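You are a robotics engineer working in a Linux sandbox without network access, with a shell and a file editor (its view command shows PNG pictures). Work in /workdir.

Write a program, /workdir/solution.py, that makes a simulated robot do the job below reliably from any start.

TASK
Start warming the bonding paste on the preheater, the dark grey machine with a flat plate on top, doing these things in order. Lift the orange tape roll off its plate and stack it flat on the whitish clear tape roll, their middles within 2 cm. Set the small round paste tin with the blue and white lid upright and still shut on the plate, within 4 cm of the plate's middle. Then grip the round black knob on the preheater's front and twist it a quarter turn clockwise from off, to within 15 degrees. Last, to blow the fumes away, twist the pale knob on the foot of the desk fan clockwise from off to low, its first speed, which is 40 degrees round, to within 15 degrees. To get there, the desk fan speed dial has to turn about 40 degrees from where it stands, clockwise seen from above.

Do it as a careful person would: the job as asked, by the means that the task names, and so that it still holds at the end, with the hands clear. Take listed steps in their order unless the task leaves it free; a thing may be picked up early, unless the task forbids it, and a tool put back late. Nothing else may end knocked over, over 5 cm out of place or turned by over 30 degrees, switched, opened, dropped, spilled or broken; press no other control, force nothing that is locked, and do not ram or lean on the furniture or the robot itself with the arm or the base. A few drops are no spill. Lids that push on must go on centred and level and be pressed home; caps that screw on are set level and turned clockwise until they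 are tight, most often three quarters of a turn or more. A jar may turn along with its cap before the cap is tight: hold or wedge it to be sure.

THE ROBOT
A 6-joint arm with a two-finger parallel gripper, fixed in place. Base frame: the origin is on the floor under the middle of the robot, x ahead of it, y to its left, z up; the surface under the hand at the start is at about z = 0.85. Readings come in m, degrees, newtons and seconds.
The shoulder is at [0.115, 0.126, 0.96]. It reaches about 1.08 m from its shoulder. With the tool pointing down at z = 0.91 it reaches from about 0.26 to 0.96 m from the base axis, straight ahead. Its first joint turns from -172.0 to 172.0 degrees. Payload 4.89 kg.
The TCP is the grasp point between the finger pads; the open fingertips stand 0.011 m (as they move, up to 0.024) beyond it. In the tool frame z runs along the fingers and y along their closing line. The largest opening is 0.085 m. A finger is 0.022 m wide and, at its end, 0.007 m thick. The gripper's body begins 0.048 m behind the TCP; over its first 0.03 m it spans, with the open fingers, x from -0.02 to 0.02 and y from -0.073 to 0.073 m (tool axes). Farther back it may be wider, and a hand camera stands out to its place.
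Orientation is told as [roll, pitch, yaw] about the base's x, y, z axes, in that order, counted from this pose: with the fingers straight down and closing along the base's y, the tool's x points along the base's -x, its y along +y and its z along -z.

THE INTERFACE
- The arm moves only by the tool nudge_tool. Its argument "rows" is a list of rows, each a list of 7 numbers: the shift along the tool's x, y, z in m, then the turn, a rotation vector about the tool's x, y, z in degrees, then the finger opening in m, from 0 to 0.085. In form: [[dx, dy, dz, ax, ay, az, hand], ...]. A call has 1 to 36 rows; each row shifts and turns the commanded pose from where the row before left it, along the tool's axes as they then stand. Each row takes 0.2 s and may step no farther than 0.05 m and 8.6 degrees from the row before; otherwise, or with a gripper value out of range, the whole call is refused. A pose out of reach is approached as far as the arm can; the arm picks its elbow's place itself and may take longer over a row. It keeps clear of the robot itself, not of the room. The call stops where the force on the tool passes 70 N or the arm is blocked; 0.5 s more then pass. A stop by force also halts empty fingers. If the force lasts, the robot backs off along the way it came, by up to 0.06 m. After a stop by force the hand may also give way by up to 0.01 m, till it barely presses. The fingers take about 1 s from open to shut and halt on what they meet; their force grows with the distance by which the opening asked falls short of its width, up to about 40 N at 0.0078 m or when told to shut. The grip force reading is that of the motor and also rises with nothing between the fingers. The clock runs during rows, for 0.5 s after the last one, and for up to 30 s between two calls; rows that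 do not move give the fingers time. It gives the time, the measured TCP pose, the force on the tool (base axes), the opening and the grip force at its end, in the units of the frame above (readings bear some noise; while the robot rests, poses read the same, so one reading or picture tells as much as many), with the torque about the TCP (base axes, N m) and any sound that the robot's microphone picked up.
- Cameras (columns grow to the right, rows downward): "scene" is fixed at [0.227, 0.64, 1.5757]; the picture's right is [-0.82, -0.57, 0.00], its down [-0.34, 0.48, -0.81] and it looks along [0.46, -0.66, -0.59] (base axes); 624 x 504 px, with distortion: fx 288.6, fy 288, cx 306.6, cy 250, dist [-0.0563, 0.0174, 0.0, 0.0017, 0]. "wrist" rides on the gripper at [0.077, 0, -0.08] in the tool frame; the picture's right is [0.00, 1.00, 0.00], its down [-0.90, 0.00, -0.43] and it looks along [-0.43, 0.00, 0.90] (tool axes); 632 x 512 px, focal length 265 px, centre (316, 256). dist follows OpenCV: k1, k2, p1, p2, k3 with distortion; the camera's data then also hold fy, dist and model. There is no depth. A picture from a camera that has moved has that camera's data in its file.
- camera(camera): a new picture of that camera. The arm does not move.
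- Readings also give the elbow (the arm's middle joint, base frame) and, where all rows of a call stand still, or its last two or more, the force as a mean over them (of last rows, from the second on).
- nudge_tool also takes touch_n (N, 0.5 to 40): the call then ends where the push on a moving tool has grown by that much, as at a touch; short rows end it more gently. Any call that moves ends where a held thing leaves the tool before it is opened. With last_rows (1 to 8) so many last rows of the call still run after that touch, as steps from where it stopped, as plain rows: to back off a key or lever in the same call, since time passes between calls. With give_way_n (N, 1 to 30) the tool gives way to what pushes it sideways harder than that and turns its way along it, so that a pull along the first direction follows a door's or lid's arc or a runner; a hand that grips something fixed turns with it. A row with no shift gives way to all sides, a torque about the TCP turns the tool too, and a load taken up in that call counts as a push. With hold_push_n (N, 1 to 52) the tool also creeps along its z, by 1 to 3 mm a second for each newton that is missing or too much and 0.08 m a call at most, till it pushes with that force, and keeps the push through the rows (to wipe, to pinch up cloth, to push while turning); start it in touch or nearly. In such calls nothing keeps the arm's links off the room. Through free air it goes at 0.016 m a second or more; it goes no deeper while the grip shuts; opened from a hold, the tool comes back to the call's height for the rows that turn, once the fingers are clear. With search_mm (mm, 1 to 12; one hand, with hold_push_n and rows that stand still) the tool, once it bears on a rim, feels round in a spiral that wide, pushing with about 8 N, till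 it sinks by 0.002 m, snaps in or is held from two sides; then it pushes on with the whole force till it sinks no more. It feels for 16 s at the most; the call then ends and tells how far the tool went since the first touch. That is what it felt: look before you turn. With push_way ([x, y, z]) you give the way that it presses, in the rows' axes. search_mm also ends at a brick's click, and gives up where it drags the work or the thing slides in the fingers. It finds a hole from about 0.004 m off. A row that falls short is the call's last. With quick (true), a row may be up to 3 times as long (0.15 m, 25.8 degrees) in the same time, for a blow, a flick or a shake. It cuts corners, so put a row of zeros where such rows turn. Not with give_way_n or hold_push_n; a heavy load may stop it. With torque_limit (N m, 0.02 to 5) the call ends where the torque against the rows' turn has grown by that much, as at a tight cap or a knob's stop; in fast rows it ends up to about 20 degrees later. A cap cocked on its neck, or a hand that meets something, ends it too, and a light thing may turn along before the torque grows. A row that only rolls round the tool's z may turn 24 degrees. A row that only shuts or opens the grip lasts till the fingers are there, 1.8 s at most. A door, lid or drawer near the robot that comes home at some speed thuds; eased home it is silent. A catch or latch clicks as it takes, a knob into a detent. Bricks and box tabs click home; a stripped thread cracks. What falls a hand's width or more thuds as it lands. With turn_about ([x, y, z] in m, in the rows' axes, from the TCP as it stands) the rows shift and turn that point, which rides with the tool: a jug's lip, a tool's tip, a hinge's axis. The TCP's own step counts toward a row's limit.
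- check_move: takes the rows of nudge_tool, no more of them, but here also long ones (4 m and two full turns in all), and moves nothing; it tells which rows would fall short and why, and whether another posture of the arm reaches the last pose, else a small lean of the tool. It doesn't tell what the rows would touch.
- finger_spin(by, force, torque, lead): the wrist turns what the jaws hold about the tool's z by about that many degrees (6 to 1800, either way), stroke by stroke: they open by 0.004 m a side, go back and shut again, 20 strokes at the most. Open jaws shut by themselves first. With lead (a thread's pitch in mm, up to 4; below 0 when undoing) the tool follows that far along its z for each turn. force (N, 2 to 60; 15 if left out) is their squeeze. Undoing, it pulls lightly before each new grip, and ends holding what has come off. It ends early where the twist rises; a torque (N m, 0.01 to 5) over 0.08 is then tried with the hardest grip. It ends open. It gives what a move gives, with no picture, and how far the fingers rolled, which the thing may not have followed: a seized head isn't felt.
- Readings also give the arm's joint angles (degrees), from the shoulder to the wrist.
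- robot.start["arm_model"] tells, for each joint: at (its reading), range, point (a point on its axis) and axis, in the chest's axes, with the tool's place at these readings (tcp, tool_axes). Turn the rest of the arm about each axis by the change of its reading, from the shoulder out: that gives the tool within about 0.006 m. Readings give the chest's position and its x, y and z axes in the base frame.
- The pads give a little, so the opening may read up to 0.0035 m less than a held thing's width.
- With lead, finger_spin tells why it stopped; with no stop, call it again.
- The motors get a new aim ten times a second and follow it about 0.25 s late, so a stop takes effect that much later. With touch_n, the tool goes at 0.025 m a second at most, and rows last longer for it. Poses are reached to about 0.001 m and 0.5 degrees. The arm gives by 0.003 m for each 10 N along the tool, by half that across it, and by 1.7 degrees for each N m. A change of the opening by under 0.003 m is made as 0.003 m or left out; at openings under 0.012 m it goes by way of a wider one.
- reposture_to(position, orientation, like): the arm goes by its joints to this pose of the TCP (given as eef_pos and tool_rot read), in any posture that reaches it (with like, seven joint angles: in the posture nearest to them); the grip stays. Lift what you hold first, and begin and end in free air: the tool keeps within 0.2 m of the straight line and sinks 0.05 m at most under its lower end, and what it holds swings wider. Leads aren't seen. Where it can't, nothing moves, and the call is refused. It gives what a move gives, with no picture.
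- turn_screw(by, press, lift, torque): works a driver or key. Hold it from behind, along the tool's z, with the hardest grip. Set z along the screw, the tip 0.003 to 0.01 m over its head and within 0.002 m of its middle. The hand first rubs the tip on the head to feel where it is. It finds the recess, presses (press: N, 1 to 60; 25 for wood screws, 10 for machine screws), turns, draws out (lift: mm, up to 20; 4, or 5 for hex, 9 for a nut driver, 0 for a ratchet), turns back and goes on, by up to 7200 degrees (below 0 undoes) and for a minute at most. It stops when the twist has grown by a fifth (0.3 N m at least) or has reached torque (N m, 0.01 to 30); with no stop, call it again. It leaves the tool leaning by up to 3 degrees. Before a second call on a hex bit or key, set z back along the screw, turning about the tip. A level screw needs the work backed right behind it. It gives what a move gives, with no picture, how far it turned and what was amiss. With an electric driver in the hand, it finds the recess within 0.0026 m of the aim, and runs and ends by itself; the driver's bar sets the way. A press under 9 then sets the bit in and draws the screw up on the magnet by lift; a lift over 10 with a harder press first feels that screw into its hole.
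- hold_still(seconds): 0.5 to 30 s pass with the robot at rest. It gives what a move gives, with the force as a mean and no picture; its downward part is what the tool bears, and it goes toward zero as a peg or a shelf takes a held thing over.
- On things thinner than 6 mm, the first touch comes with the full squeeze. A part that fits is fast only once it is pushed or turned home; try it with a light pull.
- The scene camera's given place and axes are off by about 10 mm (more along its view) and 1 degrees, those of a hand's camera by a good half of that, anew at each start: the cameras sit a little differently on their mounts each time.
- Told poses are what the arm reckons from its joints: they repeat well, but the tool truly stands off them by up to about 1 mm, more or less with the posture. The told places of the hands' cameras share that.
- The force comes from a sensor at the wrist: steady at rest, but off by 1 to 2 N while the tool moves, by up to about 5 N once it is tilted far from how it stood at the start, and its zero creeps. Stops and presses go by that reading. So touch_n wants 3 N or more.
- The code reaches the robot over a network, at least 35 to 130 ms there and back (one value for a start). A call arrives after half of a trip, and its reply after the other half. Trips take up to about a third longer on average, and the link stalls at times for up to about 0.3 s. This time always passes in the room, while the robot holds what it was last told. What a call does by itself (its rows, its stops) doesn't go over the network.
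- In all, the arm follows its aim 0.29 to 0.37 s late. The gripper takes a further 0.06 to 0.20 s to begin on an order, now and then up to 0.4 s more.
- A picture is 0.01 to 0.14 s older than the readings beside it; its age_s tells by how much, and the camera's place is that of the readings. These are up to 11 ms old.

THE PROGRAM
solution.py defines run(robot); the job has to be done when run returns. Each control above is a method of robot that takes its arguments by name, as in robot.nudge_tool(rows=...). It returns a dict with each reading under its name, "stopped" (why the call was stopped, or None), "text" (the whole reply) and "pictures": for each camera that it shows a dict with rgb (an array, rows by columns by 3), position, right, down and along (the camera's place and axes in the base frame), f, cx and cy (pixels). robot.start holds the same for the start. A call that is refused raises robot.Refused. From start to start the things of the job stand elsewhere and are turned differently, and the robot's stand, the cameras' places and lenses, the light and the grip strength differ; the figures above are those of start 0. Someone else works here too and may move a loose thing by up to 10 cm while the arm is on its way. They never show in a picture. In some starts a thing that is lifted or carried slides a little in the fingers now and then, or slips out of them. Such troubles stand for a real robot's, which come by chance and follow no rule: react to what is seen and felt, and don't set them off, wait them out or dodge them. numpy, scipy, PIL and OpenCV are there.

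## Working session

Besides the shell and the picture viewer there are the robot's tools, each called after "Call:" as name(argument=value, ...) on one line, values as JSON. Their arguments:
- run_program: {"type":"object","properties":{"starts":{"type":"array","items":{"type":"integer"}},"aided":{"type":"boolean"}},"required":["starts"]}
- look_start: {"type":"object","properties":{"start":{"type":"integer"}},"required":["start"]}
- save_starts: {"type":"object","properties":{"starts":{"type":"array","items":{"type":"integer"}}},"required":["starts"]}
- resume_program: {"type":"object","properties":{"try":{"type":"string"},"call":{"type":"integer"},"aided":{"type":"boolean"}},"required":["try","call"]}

Start 0 reads:
clock: 0.0
eef_pos: [0.5553, -0.071, 1.1671]
tool_rot: [0.0, 0.0, 0.1]
contact_force: [0.0, 0.0, 0.0]
torque: [0.0, 0.0, 0.0]
opening: 0.0853
gripper_force: 0.1
joint angles: [-23.7, -1.2, 0.0, 87.7, 86.5, 90.0, -23.8]
elbow: [0.0551, 0.01, 1.385]
chest position: [0.0002, 0.0, 0.96]
chest axes: [[1.0, 0.0, 0.0], [0.0, 1.0, 0.0], [0.0, 0.0, 1.0]]
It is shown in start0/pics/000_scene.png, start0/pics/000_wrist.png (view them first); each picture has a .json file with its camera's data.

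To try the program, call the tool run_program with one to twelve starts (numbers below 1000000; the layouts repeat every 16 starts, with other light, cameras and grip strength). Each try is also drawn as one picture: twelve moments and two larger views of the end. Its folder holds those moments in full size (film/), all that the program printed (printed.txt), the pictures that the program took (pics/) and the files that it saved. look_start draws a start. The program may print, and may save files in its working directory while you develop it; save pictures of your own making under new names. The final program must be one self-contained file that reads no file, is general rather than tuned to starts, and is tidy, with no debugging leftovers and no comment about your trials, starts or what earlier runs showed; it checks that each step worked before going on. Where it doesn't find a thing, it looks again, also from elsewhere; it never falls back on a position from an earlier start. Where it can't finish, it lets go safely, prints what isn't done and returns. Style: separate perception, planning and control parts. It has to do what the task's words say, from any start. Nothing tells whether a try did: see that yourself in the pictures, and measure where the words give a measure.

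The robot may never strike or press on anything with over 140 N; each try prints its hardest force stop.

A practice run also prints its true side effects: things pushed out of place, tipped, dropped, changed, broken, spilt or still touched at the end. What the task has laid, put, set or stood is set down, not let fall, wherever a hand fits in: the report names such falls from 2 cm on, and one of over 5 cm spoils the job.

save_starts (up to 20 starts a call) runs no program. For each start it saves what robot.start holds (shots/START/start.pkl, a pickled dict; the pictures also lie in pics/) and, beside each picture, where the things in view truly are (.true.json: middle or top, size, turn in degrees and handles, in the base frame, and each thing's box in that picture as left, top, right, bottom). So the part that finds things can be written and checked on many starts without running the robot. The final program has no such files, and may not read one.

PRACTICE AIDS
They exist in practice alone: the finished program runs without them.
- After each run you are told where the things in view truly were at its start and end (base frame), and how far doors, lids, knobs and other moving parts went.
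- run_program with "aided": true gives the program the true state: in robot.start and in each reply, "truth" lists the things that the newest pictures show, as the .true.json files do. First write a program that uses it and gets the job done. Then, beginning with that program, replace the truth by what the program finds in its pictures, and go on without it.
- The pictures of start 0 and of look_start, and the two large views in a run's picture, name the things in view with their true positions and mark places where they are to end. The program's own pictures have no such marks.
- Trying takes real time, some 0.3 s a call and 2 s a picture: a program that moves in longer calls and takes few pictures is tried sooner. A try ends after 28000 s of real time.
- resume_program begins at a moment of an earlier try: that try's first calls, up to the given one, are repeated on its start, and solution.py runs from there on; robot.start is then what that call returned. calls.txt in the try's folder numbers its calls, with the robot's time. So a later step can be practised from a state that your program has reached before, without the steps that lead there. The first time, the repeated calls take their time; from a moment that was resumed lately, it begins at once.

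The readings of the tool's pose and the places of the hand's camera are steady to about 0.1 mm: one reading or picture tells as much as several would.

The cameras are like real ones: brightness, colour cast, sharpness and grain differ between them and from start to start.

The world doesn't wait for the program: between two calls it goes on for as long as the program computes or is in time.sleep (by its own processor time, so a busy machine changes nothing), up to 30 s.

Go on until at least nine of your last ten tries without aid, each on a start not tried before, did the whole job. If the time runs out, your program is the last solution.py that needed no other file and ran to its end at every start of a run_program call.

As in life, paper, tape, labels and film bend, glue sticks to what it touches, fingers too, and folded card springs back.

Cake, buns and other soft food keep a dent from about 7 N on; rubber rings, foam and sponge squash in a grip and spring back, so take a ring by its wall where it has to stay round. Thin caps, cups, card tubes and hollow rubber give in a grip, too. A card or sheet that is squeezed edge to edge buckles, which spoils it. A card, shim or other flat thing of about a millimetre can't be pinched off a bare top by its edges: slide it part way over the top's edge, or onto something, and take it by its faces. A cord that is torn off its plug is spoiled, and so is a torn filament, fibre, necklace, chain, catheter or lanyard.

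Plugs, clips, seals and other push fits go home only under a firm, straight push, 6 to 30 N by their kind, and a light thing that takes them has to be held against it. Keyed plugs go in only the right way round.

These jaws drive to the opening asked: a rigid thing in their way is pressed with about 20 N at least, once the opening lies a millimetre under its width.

```bash
cd /workdir; ls -laR . | head -50; cat start0/pics/*.json; nproc; free -g; python3 -c "import cv2, numpy, scipy; print(cv2.__version__, numpy.__version__, scipy.__version__)"; pip list 2>/dev/null
```

```text
.:
total 16
drwxr-xr-x  4 agent agent 4096 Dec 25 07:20 .
drwxr-xr-x 22 root  root  4096 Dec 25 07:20 ..
drwxr-xr-x  2 agent agent 4096 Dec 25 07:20 pics
drwxr-xr-x  3 agent agent 4096 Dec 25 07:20 start0

./pics:
total 8
drwxr-xr-x 2 agent agent 4096 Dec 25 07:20 .
drwxr-xr-x 4 agent agent 4096 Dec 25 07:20 ..

./start0:
total 12
drwxr-xr-x 3 agent agent 4096 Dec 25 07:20 .
drwxr-xr-x 4 agent agent 4096 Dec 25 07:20 ..
drwxr-xr-x 2 agent agent 4096 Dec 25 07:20 pics

./start0/pics:
total 748
drwxr-xr-x 2 agent agent   4096 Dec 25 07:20 .
drwxr-xr-x 3 agent agent   4096 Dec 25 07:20 ..
-rw-r--r-- 1 agent agent    271 Jan  1  1970 000_scene.json
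-rw-r--r-- 1 agent agent 401021 Jan  1  1970 000_scene.png
-rw-r--r-- 1 agent agent    198 Jan  1  1970 000_wrist.json
-rw-r--r-- 1 agent agent 347045 Jan  1  1970 000_wrist.png
{"position": [0.227, 0.64, 1.5757], "right": [-0.8189, -0.5739, 0.0], "down": [-0.3385, 0.4831, -0.8075], "along": [0.4634, -0.6613, -0.5899], "f": 288.6, "cx": 306.6, "cy": 250.0, "fy": 288.0, "dist": [-0.0563, 0.0174, 0.0, 0.0017, 0], "model": "radial", "age_s": 0.039}{"position": [0.4792, -0.0716, 1.2472], "right": [-0.0018, 1.0, -0.0022], "down": [0.9039, 0.0026, 0.4278], "along": [0.4278, -0.0012, -0.9039], "f": 265.4, "cx": 316.0, "cy": 256.0, "age_s": 0.027}2
               total        used        free      shared  buff/cache   available
Mem:               3           0           3           0           0           3
Swap:              0           0           0
4.12.0 2.3.5 1.16.1
```

View /workdir/start0/pics/000_scene.png

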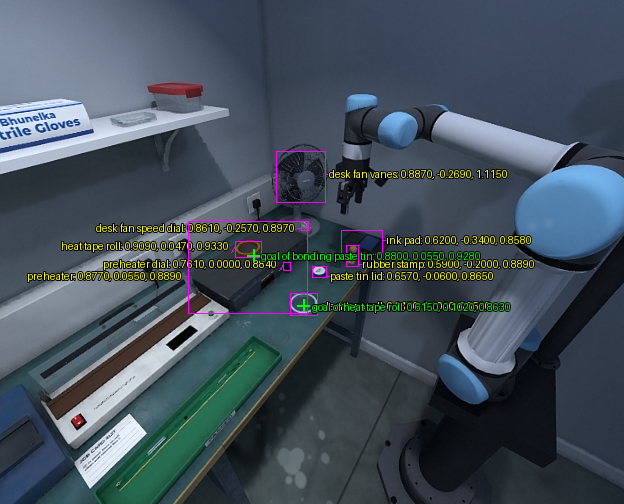

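View /workdir/start0/pics/000_wrist.png

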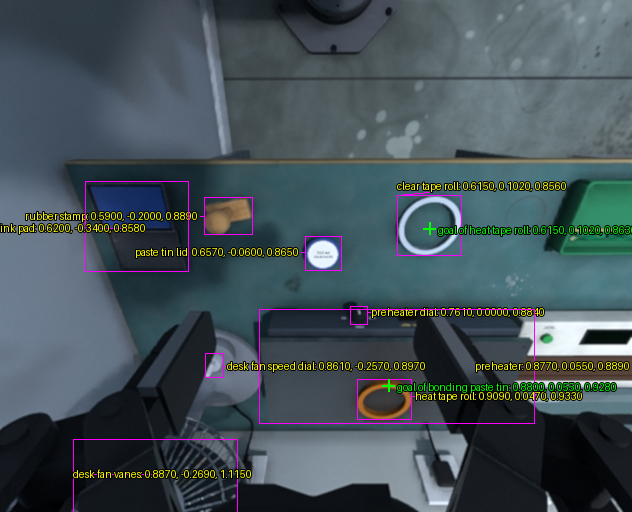

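Call:
save_starts(starts=[0,1,2,3,4,5,6,7,8,9,10,11,12,13,14,15])

```text
shots/0: start.pkl, pics/000_scene.true.json, pics/000_wrist.true.json
shots/1: start.pkl, pics/000_scene.true.json, pics/000_wrist.true.json
shots/2: start.pkl, pics/000_scene.true.json, pics/000_wrist.true.json
shots/3: start.pkl, pics/000_scene.true.json, pics/000_wrist.true.json
shots/4: start.pkl, pics/000_scene.true.json, pics/000_wrist.true.json
shots/5: start.pkl, pics/000_scene.true.json, pics/000_wrist.true.json
shots/6: start.pkl, pics/000_scene.true.json, pics/000_wrist.true.json
shots/7: start.pkl, pics/000_scene.true.json, pics/000_wrist.true.json
shots/8: start.pkl, pics/000_scene.true.json, pics/000_wrist.true.json
shots/9: start.pkl, pics/000_scene.true.json, pics/000_wrist.true.json
shots/10: start.pkl, pics/000_scene.true.json, pics/000_wrist.true.json
shots/11: start.pkl, pics/000_scene.true.json, pics/000_wrist.true.json
shots/12: start.pkl, pics/000_scene.true.json, pics/000_wrist.true.json
shots/13: start.pkl, pics/000_scene.true.json, pics/000_wrist.true.json
shots/14: start.pkl, pics/000_scene.true.json, pics/000_wrist.true.json
shots/15: start.pkl, pics/000_scene.true.json, pics/000_wrist.true.json
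```

```bash
cd /workdir; ls -R shots/0; cat shots/0/pics/000_wrist.true.json; echo; cat shots/0/pics/000_scene.true.json; echo; python3 -c "
import pickle
d=pickle.load(open('shots/0/start.pkl','rb'))
for k,v in d.items():
    if k=='pictures':
        for c,p in v.items():
            print(c,{a:(b if a!='rgb' else b.shape) for a,b in p.items()})
    else: print(k,':',v)
"
```

```text
shots/0:
pics
start.pkl

shots/0/pics:
000_scene.json
000_scene.png
000_scene.true.json
000_wrist.json
000_wrist.png
000_wrist.true.json
{"time_s": 0.0, "things": [{"name": "heat tape roll", "centre": [0.909, 0.047, 0.933], "size": [0.092, 0.092, 0.01], "yaw": 168.0, "tilt": 0, "foot_top_z": [0.928, 0.938], "box": [357, 379, 411, 419]}, {"name": "clear tape roll", "centre": [0.615, 0.102, 0.856], "size": [0.092, 0.092, 0.012], "yaw": 87.0, "tilt": 0, "foot_top_z": [0.85, 0.862], "box": [397, 195, 461, 255]}, {"name": "preheater plate", "top": [0.88, 0.055, 0.928], "size": [0.43, 0.2], "yaw": -90.0}, {"name": "preheater dial", "centre": [0.761, 0.0, 0.884], "handles": [[0.758, 0.0, 0.884]], "moves": "turns", "axis": [1.0, 0.0, 0.0], "pivot": [0.769, 0.0, 0.884], "now": 0.0, "shut_open": [0.0, 270.0], "box": [350, 306, 367, 324]}, {"name": "desk fan speed dial", "centre": [0.861, -0.257, 0.897], "handles": [[0.861, -0.257, 0.896]], "moves": "turns", "axis": [0.0, 0.0, -1.0], "pivot": [0.861, -0.257, 0.886], "now": 0.0, "shut_open": [0.0, 120.0], "box": [205, 353, 223, 377]}, {"name": "paste tin lid", "centre": [0.657, -0.06, 0.865], "size": [0.056, 0.056, 0.009], "yaw": -90.0, "tilt": 0, "foot_top_z": [0.86, 0.869], "box": [305, 236, 341, 270]}, {"name": "rubber stamp", "centre": [0.59, -0.2, 0.889], "size": [0.062, 0.032, 0.078], "yaw": -80.0, "tilt": 0, "foot_top_z": [0.85, 0.928], "handles":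 [[0.59, -0.2, 0.911]], "box": [204, 197, 252, 234]}, {"name": "desk fan vanes", "centre": [0.887, -0.269, 1.115], "moves": "turns", "axis": [0.91, -0.42, 0.0], "pivot": [0.911, -0.281, 1.115], "now": -0.0, "shut_open": [0.0, 180.0], "box": [73, 439, 237, 512]}, {"name": "ink pad", "centre": [0.62, -0.34, 0.858], "size": [0.11, 0.144, 0.016], "yaw": -90.0, "tilt": 0, "foot_top_z": [0.85, 0.866], "box": [85, 181, 188, 271]}, {"name": "preheater", "centre": [0.877, 0.055, 0.889], "size": [0.43, 0.216, 0.078], "yaw": -90.0, "tilt": 0, "foot_top_z": [0.85, 0.928], "box": [259, 309, 534, 423]}]}
{"time_s": 0.0, "things": [{"name": "heat tape roll", "centre": [0.909, 0.047, 0.933], "size": [0.092, 0.092, 0.01], "yaw": 168.0, "tilt": 0, "foot_top_z": [0.928, 0.938], "box": [235, 241, 261, 257]}, {"name": "clear tape roll", "centre": [0.615, 0.102, 0.856], "size": [0.092, 0.092, 0.012], "yaw": 87.0, "tilt": 0, "foot_top_z": [0.85, 0.862], "box": [290, 293, 317, 315]}, {"name": "preheater plate", "top": [0.88, 0.055, 0.928], "size": [0.43, 0.2], "yaw": -90.0}, {"name": "preheater dial", "centre": [0.761, 0.0, 0.884], "handles": [[0.758, 0.0, 0.884]], "moves": "turns", "axis": [1.0, 0.0, 0.0], "pivot": [0.769, 0.0, 0.884], "now": 0.0, "shut_open": [0.0, 270.0], "box": [283, 262, 290, 270]}, {"name": "desk fan speed dial", "centre": [0.861, -0.257, 0.897], "handles": [[0.861, -0.257, 0.896]], "moves": "turns", "axis": [0.0, 0.0, -1.0], "pivot": [0.861, -0.257, 0.886], "now": 0.0, "shut_open": [0.0, 120.0], "box": [301, 221, 308, 230]}, {"name": "paste tin lid", "centre": [0.657, -0.06, 0.865], "size": [0.056, 0.056, 0.009], "yaw": -90.0, "tilt": 0, "foot_top_z": [0.86, 0.869], "box": [312, 266, 326, 277]}, {"name": "rubber stamp", "centre": [0.59, -0.2, 0.889], "size": [0.062, 0.032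, 0.078], "yaw": -80.0, "tilt": 0, "foot_top_z": [0.85, 0.928], "handles": [[0.59, -0.2, 0.911]], "box": [346, 245, 358, 266]}, {"name": "desk fan vanes", "centre": [0.887, -0.269, 1.115], "moves": "turns", "axis": [0.91, -0.42, 0.0], "pivot": [0.911, -0.281, 1.115], "now": -0.0, "shut_open": [0.0, 180.0], "box": [276, 151, 325, 202]}, {"name": "ink pad", "centre": [0.62, -0.34, 0.858], "size": [0.11, 0.144, 0.016], "yaw": -90.0, "tilt": 0, "foot_top_z": [0.85, 0.866], "box": [341, 230, 382, 254]}, {"name": "preheater", "centre": [0.877, 0.055, 0.889], "size": [0.43, 0.216, 0.078], "yaw": -90.0, "tilt": 0, "foot_top_z": [0.85, 0.928], "box": [188, 221, 307, 313]}]}
stopped : None
text : clock: 0.0
eef_pos: [0.5553, -0.071, 1.1671]
tool_rot: [0.0, 0.0, 0.1]
contact_force: [0.0, 0.0, 0.0]
torque: [0.0, 0.0, 0.0]
opening: 0.0853
gripper_force: 0.1
joint angles: [-23.7, -1.2, 0.0, 87.7, 86.5, 90.0, -23.8]
elbow: [0.0551, 0.01, 1.385]
chest position: [0.0002, 0.0, 0.96]
chest axes: [[1.0, 0.0, 0.0], [0.0, 1.0, 0.0], [0.0, 0.0, 1.0]]
clock : 0.0
eef_pos : [0.5553, -0.071, 1.1671]
tool_rot : [0.0, 0.0, 0.1]
contact_force : [0.0, 0.0, 0.0]
torque : [0.0, 0.0, 0.0]
opening : 0.0853
gripper_force : 0.1
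joint angles : [-23.7, -1.2, 0.0, 87.7, 86.5, 90.0, -23.8]
elbow : [0.0551, 0.01, 1.385]
chest position : [0.0002, 0.0, 0.96]
chest axes : [[1.0, 0.0, 0.0], [0.0, 1.0, 0.0], [0.0, 0.0, 1.0]]
scene {'position': array([0.227 , 0.64  , 1.5757]), 'right': array([-0.8189, -0.5739,  0.    ]), 'down': array([-0.3385,  0.4831, -0.8075]), 'along': array([ 0.4634, -0.6613, -0.5899]), 'f': 288.6, 'cx': 306.6, 'cy': 250.0, 'fy': 288.0, 'dist': array([-0.0563,  0.0174,  0.    ,  0.0017,  0.    ]), 'model': 'radial', 'age_s': 0.039, 'rgb': (504, 624, 3)}
wrist {'position': array([ 0.4792, -0.0716,  1.2472]), 'right': array([-0.0018,  1.    , -0.0022]), 'down': array([0.9039, 0.0026, 0.4278]), 'along': array([ 0.4278, -0.0012, -0.9039]), 'f': 265.4, 'cx': 316.0, 'cy': 256.0, 'age_s': 0.027, 'rgb': (512, 632, 3)}
arm_model : {'at': [-23.69, -1.21, 0.0, 87.67, 86.47, 90.04, -23.77], 'range': [[-170.0, 170.0], [-95.0, 112.0], [0.0, 0.0], [2.0, 164.0], [-66.0, 273.0], [-170.0, 170.0], [-175.0, 175.0]], 'point': [[0.06, 0.0, 0.0], [0.1154, 0.1264, 0.0], [0.1154, 0.1264, 0.0], [0.0546, 0.01, 0.4249], [0.4129, -0.1472, 0.4491], [0.4639, -0.0309, 0.4491], [0.5555, -0.0711, 0.3491]], 'axis': [[0.0, 0.0, 1.0], [0.4017, 0.9158, 0.0], [0.0, 0.0, 0.0], [0.4017, 0.9158, 0.0], [-0.4017, -0.9158, 0.0], [-0.9158, 0.4017, -0.0002], [-0.0001, -0.0007, -1.0]], 'slides': [False, False, False, False, False, False, False], 'tcp': [0.5554, -0.0712, 0.2071], 'tool_axes': [[-1.0, -0.0014, 0.0001], [-0.0014, 1.0, -0.0007], [-0.0001, -0.0007, -1.0]]}
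```

```bash
cd /workdir; cat > tab.py <<'E'
import pickle,json,sys
for s in range(16):
    d=pickle.load(open(f'shots/{s}/start.pkl','rb'))
    T={}
    for c in ('scene','wrist'):
        for t in json.load(open(f'shots/{s}/pics/000_{c}.true.json'))['things']: T[t['name']]=t
    print('==',s,d['eef_pos'],d['tool_rot'],d['joint angles'],d['chest position'],d['pictures']['scene']['position'], d['pictures']['wrist']['f'])
    for n,t in sorted(T.items()):
        print('   ',n,{k:v for k,v in t.items() if k not in('name','box','moves','tilt')})
E
python3 tab.py
python3 -c "
from PIL import Image
for c in ('scene','wrist'):
  for h in range(4):
    W=Image.new('RGB',(632*2,512*2))
    for i in range(4):
        W.paste(Image.open(f'shots/{h*4+i}/pics/000_{c}.png'),((i%2)*632,(i//2)*512))
    W.save(f'/tmp/m_{c}{h}.png')
"
```

```text
== 0 [0.5553, -0.071, 1.1671] [0.0, 0.0, 0.1] [-23.7, -1.2, 0.0, 87.7, 86.5, 90.0, -23.8] [0.0002, 0.0, 0.96] [0.227  0.64   1.5757] 265.4
    clear tape roll {'centre': [0.615, 0.102, 0.856], 'size': [0.092, 0.092, 0.012], 'yaw': 87.0, 'foot_top_z': [0.85, 0.862]}
    desk fan speed dial {'centre': [0.861, -0.257, 0.897], 'handles': [[0.861, -0.257, 0.896]], 'axis': [0.0, 0.0, -1.0], 'pivot': [0.861, -0.257, 0.886], 'now': 0.0, 'shut_open': [0.0, 120.0]}
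    desk fan vanes {'centre': [0.887, -0.269, 1.115], 'axis': [0.91, -0.42, 0.0], 'pivot': [0.911, -0.281, 1.115], 'now': -0.0, 'shut_open': [0.0, 180.0]}
    heat tape roll {'centre': [0.909, 0.047, 0.933], 'size': [0.092, 0.092, 0.01], 'yaw': 168.0, 'foot_top_z': [0.928, 0.938]}
    ink pad {'centre': [0.62, -0.34, 0.858], 'size': [0.11, 0.144, 0.016], 'yaw': -90.0, 'foot_top_z': [0.85, 0.866]}
    paste tin lid {'centre': [0.657, -0.06, 0.865], 'size': [0.056, 0.056, 0.009], 'yaw': -90.0, 'foot_top_z': [0.86, 0.869]}
    preheater {'centre': [0.877, 0.055, 0.889], 'size': [0.43, 0.216, 0.078], 'yaw': -90.0, 'foot_top_z': [0.85, 0.928]}
    preheater dial {'centre': [0.761, 0.0, 0.884], 'handles': [[0.758, 0.0, 0.884]], 'axis': [1.0, 0.0, 0.0], 'pivot': [0.769, 0.0, 0.884], 'now': 0.0, 'shut_open': [0.0, 270.0]}
    preheater plate {'top': [0.88, 0.055, 0.928], 'size': [0.43, 0.2], 'yaw': -90.0}
    rubber stamp {'centre': [0.59, -0.2, 0.889], 'size': [0.062, 0.032, 0.078], 'yaw': -80.0, 'foot_top_z': [0.85, 0.928], 'handles': [[0.59, -0.2, 0.911]]}
== 1 [0.3478, 0.3222, 1.2359] [0.0, 0.1, -0.1] [30.1, -9.3, 0.0, 84.7, 75.4, 90.0, 30.2] [0.0, 0.0001, 0.96] [0.2294 0.6439 1.5745] 265.4
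    bonding paste tin {'centre': [0.657, -0.01, 0.858], 'size': [0.05, 0.05, 0.016], 'yaw': -90.0, 'foot_top_z': [0.85, 0.866]}
    clear tape roll {'centre': [0.679, 0.173, 0.856], 'size': [0.092, 0.092, 0.012], 'yaw': -76.0, 'foot_top_z': [0.85, 0.862]}
    desk fan speed dial {'centre': [0.861, -0.208, 0.897], 'handles': [[0.861, -0.208, 0.896]], 'axis': [0.0, 0.0, -1.0], 'pivot': [0.861, -0.208, 0.886], 'now': 0.0, 'shut_open': [0.0, 120.0]}
    heat tape roll {'centre': [0.857, 0.19, 0.933], 'size': [0.092, 0.092, 0.01], 'yaw': 165.0, 'foot_top_z': [0.928, 0.938]}
    preheater dial {'centre': [0.761, 0.05, 0.884], 'handles': [[0.758, 0.05, 0.884]], 'axis': [1.0, 0.0, 0.0], 'pivot': [0.77, 0.05, 0.884], 'now': 0.0, 'shut_open': [0.0, 270.0]}
    preheater plate {'top': [0.88, 0.105, 0.928], 'size': [0.43, 0.2], 'yaw': -90.0}
== 2 [0.6207, 0.0328, 1.1557] [0.0, 0.0, 0.0] [-10.5, 7.3, 0.0, 80.3, 87.6, 90.0, -10.5] [-0.0, 0.0001, 0.9599] [0.4088 0.4961 1.573 ] 265.4
    bonding paste tin {'centre': [0.657, -0.01, 0.858], 'size': [0.05, 0.05, 0.016], 'yaw': -90.0, 'foot_top_z': [0.85, 0.866]}
    clear tape roll {'centre': [0.618, 0.268, 0.856], 'size': [0.092, 0.092, 0.012], 'yaw': 113.0, 'foot_top_z': [0.85, 0.862]}
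    desk fan {'centre': [0.924, -0.237, 1.049], 'size': [0.268, 0.22, 0.399], 'yaw': -115.0, 'foot_top_z': [0.85, 1.249], 'handles': [[0.92, -0.235, 0.987]]}
    desk fan speed dial {'centre': [0.861, -0.207, 0.897], 'handles': [[0.861, -0.207, 0.896]], 'axis': [0.0, 0.0, -1.0], 'pivot': [0.861, -0.207, 0.886], 'now': 0.0, 'shut_open': [0.0, 120.0]}
    desk fan vanes {'centre': [0.887, -0.219, 1.115], 'axis': [0.91, -0.42, 0.0], 'pivot': [0.911, -0.231, 1.115], 'now': -0.0, 'shut_open': [0.0, 180.0]}
    heat tape roll {'centre': [0.856, 0.189, 0.933], 'size': [0.092, 0.092, 0.01], 'yaw': 143.0, 'foot_top_z': [0.928, 0.938]}
    ink pad {'centre': [0.62, -0.29, 0.858], 'size': [0.11, 0.144, 0.016], 'yaw': -90.0, 'foot_top_z': [0.85, 0.866]}
    paste tin lid {'centre': [0.657, -0.01, 0.865], 'size': [0.056, 0.056, 0.009], 'yaw': -90.0, 'foot_top_z': [0.86, 0.869]}
    preheater {'centre': [0.877, 0.105, 0.889], 'size': [0.43, 0.216, 0.078], 'yaw': -90.0, 'foot_top_z': [0.85, 0.928]}
    preheater dial {'centre': [0.761, 0.05, 0.884], 'handles': [[0.758, 0.05, 0.884]], 'axis': [1.0, 0.0, 0.0], 'pivot': [0.769, 0.05, 0.884], 'now': 0.0, 'shut_open': [0.0, 270.0]}
    preheater plate {'top': [0.88, 0.105, 0.928], 'size': [0.43, 0.2], 'yaw': -90.0}
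    rubber stamp {'centre': [0.59, -0.15, 0.889], 'size': [0.062, 0.032, 0.078], 'yaw': -80.0, 'foot_top_z': [0.85, 0.928], 'handles': [[0.59, -0.15, 0.911]]}
== 3 [0.4367, 0.1441, 1.1784] [0.0, 0.0, 0.0] [1.5, -14.8, 0.0, 97.5, 82.7, 90.0, 1.5] [0.0, 0.0, 0.9599] [0.2314 0.4954 1.4159] 265.4
    bonding paste tin {'centre': [0.657, 0.04, 0.858], 'size': [0.05, 0.05, 0.016], 'yaw': -90.0, 'foot_top_z': [0.85, 0.866]}
    clear tape roll {'centre': [0.668, 0.242, 0.856], 'size': [0.092, 0.092, 0.012], 'yaw': -25.0, 'foot_top_z': [0.85, 0.862]}
    desk fan speed dial {'centre': [0.861, -0.157, 0.897], 'handles': [[0.861, -0.157, 0.896]], 'axis': [0.0, 0.0, -1.0], 'pivot': [0.861, -0.157, 0.886], 'now': 0.0, 'shut_open': [0.0, 120.0]}
    heat tape roll {'centre': [0.933, 0.127, 0.933], 'size': [0.092, 0.092, 0.01], 'yaw': -110.0, 'foot_top_z': [0.928, 0.938]}
    paste tin lid {'centre': [0.657, 0.04, 0.865], 'size': [0.056, 0.056, 0.009], 'yaw': -90.0, 'foot_top_z': [0.86, 0.869]}
    preheater dial {'centre': [0.761, 0.1, 0.884], 'handles': [[0.758, 0.1, 0.884]], 'axis': [1.0, 0.0, 0.0], 'pivot': [0.769, 0.1, 0.884], 'now': 0.0, 'shut_open': [0.0, 270.0]}
    preheater plate {'top': [0.88, 0.155, 0.928], 'size': [0.43, 0.2], 'yaw': -90.0}
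    rubber stamp {'centre': [0.59, -0.1, 0.889], 'size': [0.062, 0.032, 0.078], 'yaw': -80.0, 'foot_top_z': [0.85, 0.928], 'handles': [[0.59, -0.1, 0.911]]}
== 4 [0.3852, 0.2766, 1.2243] [0.0, 0.0, -0.1] [22.1, -10.4, 0.0, 87.4, 77.0, 90.0, 22.2] [-0.0002, -0.0001, 0.9603] [0.2272 0.6402 1.4157] 265.4
    bonding paste tin {'centre': [0.657, 0.04, 0.858], 'size': [0.05, 0.05, 0.016], 'yaw': -90.0, 'foot_top_z': [0.85, 0.866]}
    clear tape roll {'centre': [0.586, 0.259, 0.856], 'size': [0.092, 0.092, 0.012], 'yaw': 104.0, 'foot_top_z': [0.85, 0.862]}
    desk fan speed dial {'centre': [0.861, -0.158, 0.897], 'handles': [[0.861, -0.158, 0.896]], 'axis': [0.0, 0.0, -1.0], 'pivot': [0.861, -0.158, 0.886], 'now': 0.0, 'shut_open': [0.0, 120.0]}
    heat tape roll {'centre': [0.833, 0.163, 0.933], 'size': [0.092, 0.092, 0.01], 'yaw': -136.0, 'foot_top_z': [0.928, 0.938]}
    preheater dial {'centre': [0.761, 0.1, 0.884], 'handles': [[0.758, 0.1, 0.884]], 'axis': [1.0, 0.0, 0.0], 'pivot': [0.77, 0.1, 0.884], 'now': 0.0, 'shut_open': [0.0, 270.0]}
    preheater plate {'top': [0.88, 0.155, 0.928], 'size': [0.43, 0.2], 'yaw': -90.0}
== 5 [0.4443, -0.1972, 1.2528] [-0.1, 0.0, 0.0] [-45.2, -8.7, 0.0, 81.7, 73.0, 90.1, -45.2] [0.0001, -0.0001, 0.9601] [0.0553 0.6408 1.5738] 265.4
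    clear tape roll {'centre': [0.569, 0.15, 0.856], 'size': [0.092, 0.092, 0.012], 'yaw': -82.0, 'foot_top_z': [0.85, 0.862]}
    desk fan speed dial {'centre': [0.861, -0.258, 0.897], 'handles': [[0.861, -0.258, 0.896]], 'axis': [0.0, 0.0, -1.0], 'pivot': [0.861, -0.258, 0.886], 'now': 0.0, 'shut_open': [0.0, 120.0]}
    heat tape roll {'centre': [0.851, 0.15, 0.933], 'size': [0.092, 0.092, 0.01], 'yaw': 103.0, 'foot_top_z': [0.928, 0.938]}
    preheater dial {'centre': [0.761, 0.0, 0.884], 'handles': [[0.758, 0.0, 0.884]], 'axis': [1.0, 0.0, 0.0], 'pivot': [0.769, 0.0, 0.884], 'now': 0.0, 'shut_open': [0.0, 270.0]}
    preheater plate {'top': [0.88, 0.055, 0.928], 'size': [0.43, 0.2], 'yaw': -90.0}
    rubber stamp {'centre': [0.59, -0.2, 0.889], 'size': [0.062, 0.032, 0.078], 'yaw': -80.0, 'foot_top_z': [0.85, 0.928], 'handles': [[0.59, -0.2, 0.911]]}
== 6 [0.5371, -0.1604, 1.1534] [-0.2, -0.1, -0.2] [-34.0, -1.0, 0.0, 89.5, 88.7, 90.1, -33.8] [-0.0001, -0.0, 0.9601] [0.0611 0.4923 1.5779] 265.4
    bonding paste tin {'centre': [0.707, -0.06, 0.858], 'size': [0.05, 0.05, 0.016], 'yaw': -90.0, 'foot_top_z': [0.85, 0.866]}
    clear tape roll {'centre': [0.667, 0.09, 0.856], 'size': [0.092, 0.092, 0.012], 'yaw': 5.0, 'foot_top_z': [0.85, 0.862]}
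    desk fan speed dial {'centre': [0.911, -0.258, 0.897], 'handles': [[0.911, -0.258, 0.896]], 'axis': [0.0, 0.0, -1.0], 'pivot': [0.911, -0.258, 0.886], 'now': 0.0, 'shut_open': [0.0, 120.0]}
    desk fan vanes {'centre': [0.937, -0.27, 1.115], 'axis': [0.91, -0.42, 0.0], 'pivot': [0.961, -0.281, 1.115], 'now': -0.0, 'shut_open': [0.0, 180.0]}
    heat tape roll {'centre': [0.895, -0.017, 0.933], 'size': [0.092, 0.092, 0.01], 'yaw': 75.0, 'foot_top_z': [0.928, 0.938]}
    ink pad {'centre': [0.67, -0.34, 0.858], 'size': [0.11, 0.144, 0.016], 'yaw': -90.0, 'foot_top_z': [0.85, 0.866]}
    paste tin lid {'centre': [0.707, -0.06, 0.865], 'size': [0.056, 0.056, 0.009], 'yaw': -90.0, 'foot_top_z': [0.86, 0.869]}
    preheater dial {'centre': [0.811, 0.0, 0.884], 'handles': [[0.808, 0.0, 0.884]], 'axis': [1.0, 0.0, 0.0], 'pivot': [0.819, 0.0, 0.884], 'now': 0.0, 'shut_open': [0.0, 270.0]}
    preheater plate {'top': [0.93, 0.055, 0.928], 'size': [0.43, 0.2], 'yaw': -90.0}
    rubber stamp {'centre': [0.64, -0.2, 0.889], 'size': [0.062, 0.032, 0.078], 'yaw': -80.0, 'foot_top_z': [0.85, 0.928], 'handles': [[0.64, -0.2, 0.911]]}
== 7 [0.3411, 0.3292, 1.2063] [0.0, 0.0, 0.0] [31.5, -10.0, 0.0, 89.7, 79.7, 90.0, 31.5] [0.0001, 0.0, 0.9601] [0.4001 0.4913 1.4123] 265.4
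    bonding paste tin {'centre': [0.657, 0.04, 0.858], 'size': [0.05, 0.05, 0.016], 'yaw': -90.0, 'foot_top_z': [0.85, 0.866]}
    clear tape roll {'centre': [0.678, 0.325, 0.856], 'size': [0.092, 0.092, 0.012], 'yaw': -85.0, 'foot_top_z': [0.85, 0.862]}
    desk fan speed dial {'centre': [0.861, -0.158, 0.897], 'handles': [[0.861, -0.158, 0.896]], 'axis': [0.0, 0.0, -1.0], 'pivot': [0.861, -0.158, 0.886], 'now': 0.0, 'shut_open': [0.0, 120.0]}
    heat tape roll {'centre': [0.833, 0.089, 0.933], 'size': [0.092, 0.092, 0.01], 'yaw': 179.0, 'foot_top_z': [0.928, 0.938]}
    preheater dial {'centre': [0.761, 0.1, 0.884], 'handles': [[0.758, 0.1, 0.884]], 'axis': [1.0, 0.0, 0.0], 'pivot': [0.77, 0.1, 0.884], 'now': 0.0, 'shut_open': [0.0, 270.0]}
    preheater plate {'top': [0.88, 0.155, 0.928], 'size': [0.43, 0.2], 'yaw': -90.0}
== 8 [0.4822, -0.2857, 1.2201] [0.0, 0.0, 0.0] [-49.3, 1.0, 0.0, 77.7, 78.7, 90.0, -49.3] [-0.0001, -0.0003, 0.9598] [0.2269 0.6417 1.5741] 265.4
    bonding paste tin {'centre': [0.657, -0.01, 0.858], 'size': [0.05, 0.05, 0.016], 'yaw': -90.0, 'foot_top_z': [0.85, 0.866]}
    clear tape roll {'centre': [0.597, 0.198, 0.856], 'size': [0.092, 0.092, 0.012], 'yaw': -50.0, 'foot_top_z': [0.85, 0.862]}
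    desk fan speed dial {'centre': [0.861, -0.208, 0.897], 'handles': [[0.861, -0.208, 0.896]], 'axis': [0.0, 0.0, -1.0], 'pivot': [0.861, -0.208, 0.886], 'now': 0.0, 'shut_open': [0.0, 120.0]}
    desk fan vanes {'centre': [0.887, -0.22, 1.115], 'axis': [0.91, -0.42, 0.0], 'pivot': [0.911, -0.231, 1.115], 'now': -0.0, 'shut_open': [0.0, 180.0]}
    heat tape roll {'centre': [0.881, 0.016, 0.933], 'size': [0.092, 0.092, 0.01], 'yaw': 63.0, 'foot_top_z': [0.928, 0.938]}
    ink pad {'centre': [0.62, -0.29, 0.858], 'size': [0.11, 0.144, 0.016], 'yaw': -90.0, 'foot_top_z': [0.85, 0.866]}
    preheater dial {'centre': [0.761, 0.05, 0.884], 'handles': [[0.758, 0.05, 0.884]], 'axis': [1.0, 0.0, 0.0], 'pivot': [0.77, 0.05, 0.884], 'now': 0.0, 'shut_open': [0.0, 270.0]}
    preheater plate {'top': [0.88, 0.105, 0.928], 'size': [0.43, 0.2], 'yaw': -90.0}
    rubber stamp {'centre': [0.59, -0.15, 0.889], 'size': [0.062, 0.032, 0.078], 'yaw': -80.0, 'foot_top_z': [0.85, 0.928], 'handles': [[0.59, -0.15, 0.911]]}
== 9 [0.4656, -0.3123, 1.2068] [0.0, 0.0, 0.0] [-52.8, 1.0, 0.0, 79.6, 80.6, 90.0, -52.7] [-0.0001, 0.0001, 0.9599] [0.0597 0.6434 1.5751] 265.4
    bonding paste tin {'centre': [0.657, -0.06, 0.858], 'size': [0.05, 0.05, 0.016], 'yaw': -90.0, 'foot_top_z': [0.85, 0.866]}
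    clear tape roll {'centre': [0.583, 0.135, 0.856], 'size': [0.092, 0.092, 0.012], 'yaw': -167.0, 'foot_top_z': [0.85, 0.862]}
    desk fan speed dial {'centre': [0.861, -0.258, 0.897], 'handles': [[0.861, -0.258, 0.896]], 'axis': [0.0, 0.0, -1.0], 'pivot': [0.861, -0.258, 0.886], 'now': 0.0, 'shut_open': [0.0, 120.0]}
    desk fan vanes {'centre': [0.887, -0.27, 1.115], 'axis': [0.91, -0.42, 0.0], 'pivot': [0.911, -0.281, 1.115], 'now': -0.0, 'shut_open': [0.0, 180.0]}
    heat tape roll {'centre': [0.873, 0.182, 0.933], 'size': [0.092, 0.092, 0.01], 'yaw': -78.0, 'foot_top_z': [0.928, 0.938]}
    ink pad {'centre': [0.62, -0.34, 0.858], 'size': [0.11, 0.144, 0.016], 'yaw': -90.0, 'foot_top_z': [0.85, 0.866]}
    preheater dial {'centre': [0.761, 0.0, 0.884], 'handles': [[0.758, 0.0, 0.884]], 'axis': [1.0, 0.0, 0.0], 'pivot': [0.769, 0.0, 0.884], 'now': 0.0, 'shut_open': [0.0, 270.0]}
    preheater plate {'top': [0.88, 0.055, 0.928], 'size': [0.43, 0.2], 'yaw': -90.0}
    rubber stamp {'centre': [0.59, -0.2, 0.889], 'size': [0.062, 0.032, 0.078], 'yaw': -80.0, 'foot_top_z': [0.85, 0.928], 'handles': [[0.59, -0.2, 0.911]]}
== 10 [0.4345, 0.3544, 1.2008] [0.1, -0.1, -0.1] [28.4, 1.3, 0.0, 80.2, 81.7, 90.0, 28.4] [0.0002, -0.0, 0.96] [0.0612 0.6449 1.4159] 265.4
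    bonding paste tin {'centre': [0.657, -0.01, 0.858], 'size': [0.05, 0.05, 0.016], 'yaw': -90.0, 'foot_top_z': [0.85, 0.866]}
    clear tape roll {'centre': [0.624, 0.268, 0.856], 'size': [0.092, 0.092, 0.012], 'yaw': -167.0, 'foot_top_z': [0.85, 0.862]}
    desk fan speed dial {'centre': [0.861, -0.208, 0.897], 'handles': [[0.861, -0.208, 0.896]], 'axis': [0.0, 0.0, -1.0], 'pivot': [0.861, -0.208, 0.886], 'now': 0.0, 'shut_open': [0.0, 120.0]}
    heat tape roll {'centre': [0.881, 0.262, 0.933], 'size': [0.092, 0.092, 0.01], 'yaw': -73.0, 'foot_top_z': [0.928, 0.938]}
    passed tray {'centre': [0.6, 0.58, 0.864], 'size': [0.46, 0.11, 0.028], 'yaw': -90.0, 'foot_top_z': [0.85, 0.878]}
    preheater dial {'centre': [0.761, 0.05, 0.884], 'handles': [[0.758, 0.05, 0.884]], 'axis': [1.0, 0.0, 0.0], 'pivot': [0.77, 0.05, 0.884], 'now': 0.0, 'shut_open': [0.0, 270.0]}
    preheater plate {'top': [0.88, 0.105, 0.928], 'size': [0.43, 0.2], 'yaw': -90.0}
== 11 [0.5173, -0.1064, 1.172] [0.0, 0.1, 0.0] [-29.6, -5.5, 0.0, 90.9, 85.4, 90.0, -29.6] [-0.0, -0.0, 0.96] [0.4    0.6372 1.5768] 265.4
    clear tape roll {'centre': [0.558, 0.199, 0.856], 'size': [0.092, 0.092, 0.012], 'yaw': -171.0, 'foot_top_z': [0.85, 0.862]}
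    desk fan speed dial {'centre': [0.861, -0.258, 0.897], 'handles': [[0.861, -0.258, 0.896]], 'axis': [0.0, 0.0, -1.0], 'pivot': [0.861, -0.258, 0.886], 'now': 0.0, 'shut_open': [0.0, 120.0]}
    desk fan vanes {'centre': [0.887, -0.27, 1.115], 'axis': [0.91, -0.42, 0.0], 'pivot': [0.911, -0.281, 1.115], 'now': -0.0, 'shut_open': [0.0, 180.0]}
    heat tape roll {'centre': [0.866, -0.033, 0.933], 'size': [0.092, 0.092, 0.01], 'yaw': 49.0, 'foot_top_z': [0.928, 0.938]}
    ink pad {'centre': [0.62, -0.34, 0.858], 'size': [0.11, 0.144, 0.016], 'yaw': -90.0, 'foot_top_z': [0.85, 0.866]}
    paste tin lid {'centre': [0.657, -0.06, 0.865], 'size': [0.056, 0.056, 0.009], 'yaw': -90.0, 'foot_top_z': [0.86, 0.869]}
    preheater dial {'centre': [0.761, 0.0, 0.884], 'handles': [[0.758, 0.0, 0.884]], 'axis': [1.0, 0.0, 0.0], 'pivot': [0.769, 0.0, 0.884], 'now': 0.0, 'shut_open': [0.0, 270.0]}
    preheater plate {'top': [0.88, 0.055, 0.928], 'size': [0.43, 0.2], 'yaw': -90.0}
    rubber stamp {'centre': [0.59, -0.2, 0.889], 'size': [0.062, 0.032, 0.078], 'yaw': -80.0, 'foot_top_z': [0.85, 0.928], 'handles': [[0.59, -0.2, 0.911]]}
== 12 [0.5252, 0.009, 1.1515] [0.0, 0.0, 0.0] [-15.6, -6.2, 0.0, 94.6, 88.3, 90.0, -15.6] [0.0001, 0.0001, 0.9601] [0.0629 0.4969 1.4175] 265.4
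    bonding paste tin {'centre': [0.707, -0.01, 0.858], 'size': [0.05, 0.05, 0.016], 'yaw': -90.0, 'foot_top_z': [0.85, 0.866]}
    clear tape roll {'centre': [0.694, 0.149, 0.856], 'size': [0.092, 0.092, 0.012], 'yaw': -174.0, 'foot_top_z': [0.85, 0.862]}
    desk fan speed dial {'centre': [0.911, -0.208, 0.897], 'handles': [[0.911, -0.208, 0.896]], 'axis': [0.0, 0.0, -1.0], 'pivot': [0.911, -0.208, 0.886], 'now': 0.0, 'shut_open': [0.0, 120.0]}
    heat tape roll {'centre': [0.891, 0.057, 0.933], 'size': [0.092, 0.092, 0.01], 'yaw': 150.0, 'foot_top_z': [0.928, 0.938]}
    ink pad {'centre': [0.67, -0.29, 0.858], 'size': [0.11, 0.144, 0.016], 'yaw': -90.0, 'foot_top_z': [0.85, 0.866]}
    paste tin lid {'centre': [0.707, -0.01, 0.865], 'size': [0.056, 0.056, 0.009], 'yaw': -90.0, 'foot_top_z': [0.86, 0.869]}
    preheater dial {'centre': [0.811, 0.05, 0.884], 'handles': [[0.808, 0.05, 0.884]], 'axis': [1.0, 0.0, 0.0], 'pivot': [0.82, 0.05, 0.884], 'now': 0.0, 'shut_open': [0.0, 270.0]}
    preheater plate {'top': [0.93, 0.105, 0.928], 'size': [0.43, 0.2], 'yaw': -90.0}
    rubber stamp {'centre': [0.64, -0.15, 0.889], 'size': [0.062, 0.032, 0.078], 'yaw': -80.0, 'foot_top_z': [0.85, 0.928], 'handles': [[0.64, -0.15, 0.911]]}
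== 13 [0.4721, -0.0427, 1.2379] [0.0, 0.0, 0.0] [-24.8, -11.7, 0.0, 86.3, 74.7, 90.0, -24.8] [-0.0003, -0.0001, 0.9601] [0.0568 0.6374 1.4196] 265.4
    bonding paste tin {'centre': [0.707, -0.01, 0.858], 'size': [0.05, 0.05, 0.016], 'yaw': -90.0, 'foot_top_z': [0.85, 0.866]}
    clear tape roll {'centre': [0.742, 0.259, 0.856], 'size': [0.092, 0.092, 0.012], 'yaw': -107.0, 'foot_top_z': [0.85, 0.862]}
    desk fan speed dial {'centre': [0.911, -0.207, 0.897], 'handles': [[0.911, -0.207, 0.896]], 'axis': [0.0, 0.0, -1.0], 'pivot': [0.911, -0.207, 0.886], 'now': 0.0, 'shut_open': [0.0, 120.0]}
    heat tape roll {'centre': [0.942, 0.2, 0.933], 'size': [0.092, 0.092, 0.01], 'yaw': 162.0, 'foot_top_z': [0.928, 0.938]}
    paste tin lid {'centre': [0.707, -0.01, 0.865], 'size': [0.056, 0.056, 0.009], 'yaw': -90.0, 'foot_top_z': [0.86, 0.869]}
    preheater dial {'centre': [0.811, 0.05, 0.884], 'handles': [[0.808, 0.05, 0.884]], 'axis': [1.0, 0.0, 0.0], 'pivot': [0.819, 0.05, 0.884], 'now': 0.0, 'shut_open': [0.0, 270.0]}
    preheater plate {'top': [0.93, 0.105, 0.928], 'size': [0.43, 0.2], 'yaw': -90.0}
    rubber stamp {'centre': [0.64, -0.15, 0.889], 'size': [0.062, 0.032, 0.078], 'yaw': -80.0, 'foot_top_z': [0.85, 0.928], 'handles': [[0.64, -0.15, 0.911]]}
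== 14 [0.5273, 0.19, 1.2159] [0.0, 0.0, 0.0] [6.7, 0.1, 0.0, 79.2, 79.3, 90.0, 6.7] [-0.0, 0.0002, 0.9599] [0.0588 0.4925 1.5749] 265.4
    clear tape roll {'centre': [0.59, 0.183, 0.856], 'size': [0.092, 0.092, 0.012], 'yaw': -121.0, 'foot_top_z': [0.85, 0.862]}
    desk fan speed dial {'centre': [0.861, -0.208, 0.897], 'handles': [[0.861, -0.208, 0.896]], 'axis': [0.0, 0.0, -1.0], 'pivot': [0.861, -0.208, 0.886], 'now': 0.0, 'shut_open': [0.0, 120.0]}
    heat tape roll {'centre': [0.846, 0.2, 0.933], 'size': [0.092, 0.092, 0.01], 'yaw': 116.0, 'foot_top_z': [0.928, 0.938]}
    paste tin lid {'centre': [0.657, -0.01, 0.865], 'size': [0.056, 0.056, 0.009], 'yaw': -90.0, 'foot_top_z': [0.86, 0.869]}
    preheater dial {'centre': [0.761, 0.05, 0.884], 'handles': [[0.758, 0.05, 0.884]], 'axis': [1.0, 0.0, 0.0], 'pivot': [0.77, 0.05, 0.884], 'now': 0.0, 'shut_open': [0.0, 270.0]}
    preheater plate {'top': [0.88, 0.105, 0.928], 'size': [0.43, 0.2], 'yaw': -90.0}
== 15 [0.3429, 0.2853, 1.1817] [0.1, 0.0, 0.0] [25.7, -15.0, 0.0, 97.2, 82.3, 89.9, 25.7] [-0.0001, 0.0002, 0.96] [0.4051 0.6399 1.4145] 265.4
    bonding paste tin {'centre': [0.657, -0.01, 0.858], 'size': [0.05, 0.05, 0.016], 'yaw': -90.0, 'foot_top_z': [0.85, 0.866]}
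    clear tape roll {'centre': [0.564, 0.185, 0.856], 'size': [0.092, 0.092, 0.012], 'yaw': 29.0, 'foot_top_z': [0.85, 0.862]}
    desk fan speed dial {'centre': [0.861, -0.208, 0.897], 'handles': [[0.861, -0.208, 0.896]], 'axis': [0.0, 0.0, -1.0], 'pivot': [0.861, -0.208, 0.886], 'now': 0.0, 'shut_open': [0.0, 120.0]}
    heat tape roll {'centre': [0.826, 0.076, 0.933], 'size': [0.092, 0.092, 0.01], 'yaw': -89.0, 'foot_top_z': [0.928, 0.938]}
    preheater dial {'centre': [0.761, 0.05, 0.884], 'handles': [[0.758, 0.05, 0.884]], 'axis': [1.0, 0.0, 0.0], 'pivot': [0.77, 0.05, 0.884], 'now': 0.0, 'shut_open': [0.0, 270.0]}
    preheater plate {'top': [0.88, 0.105, 0.928], 'size': [0.43, 0.2], 'yaw': -90.0}
```

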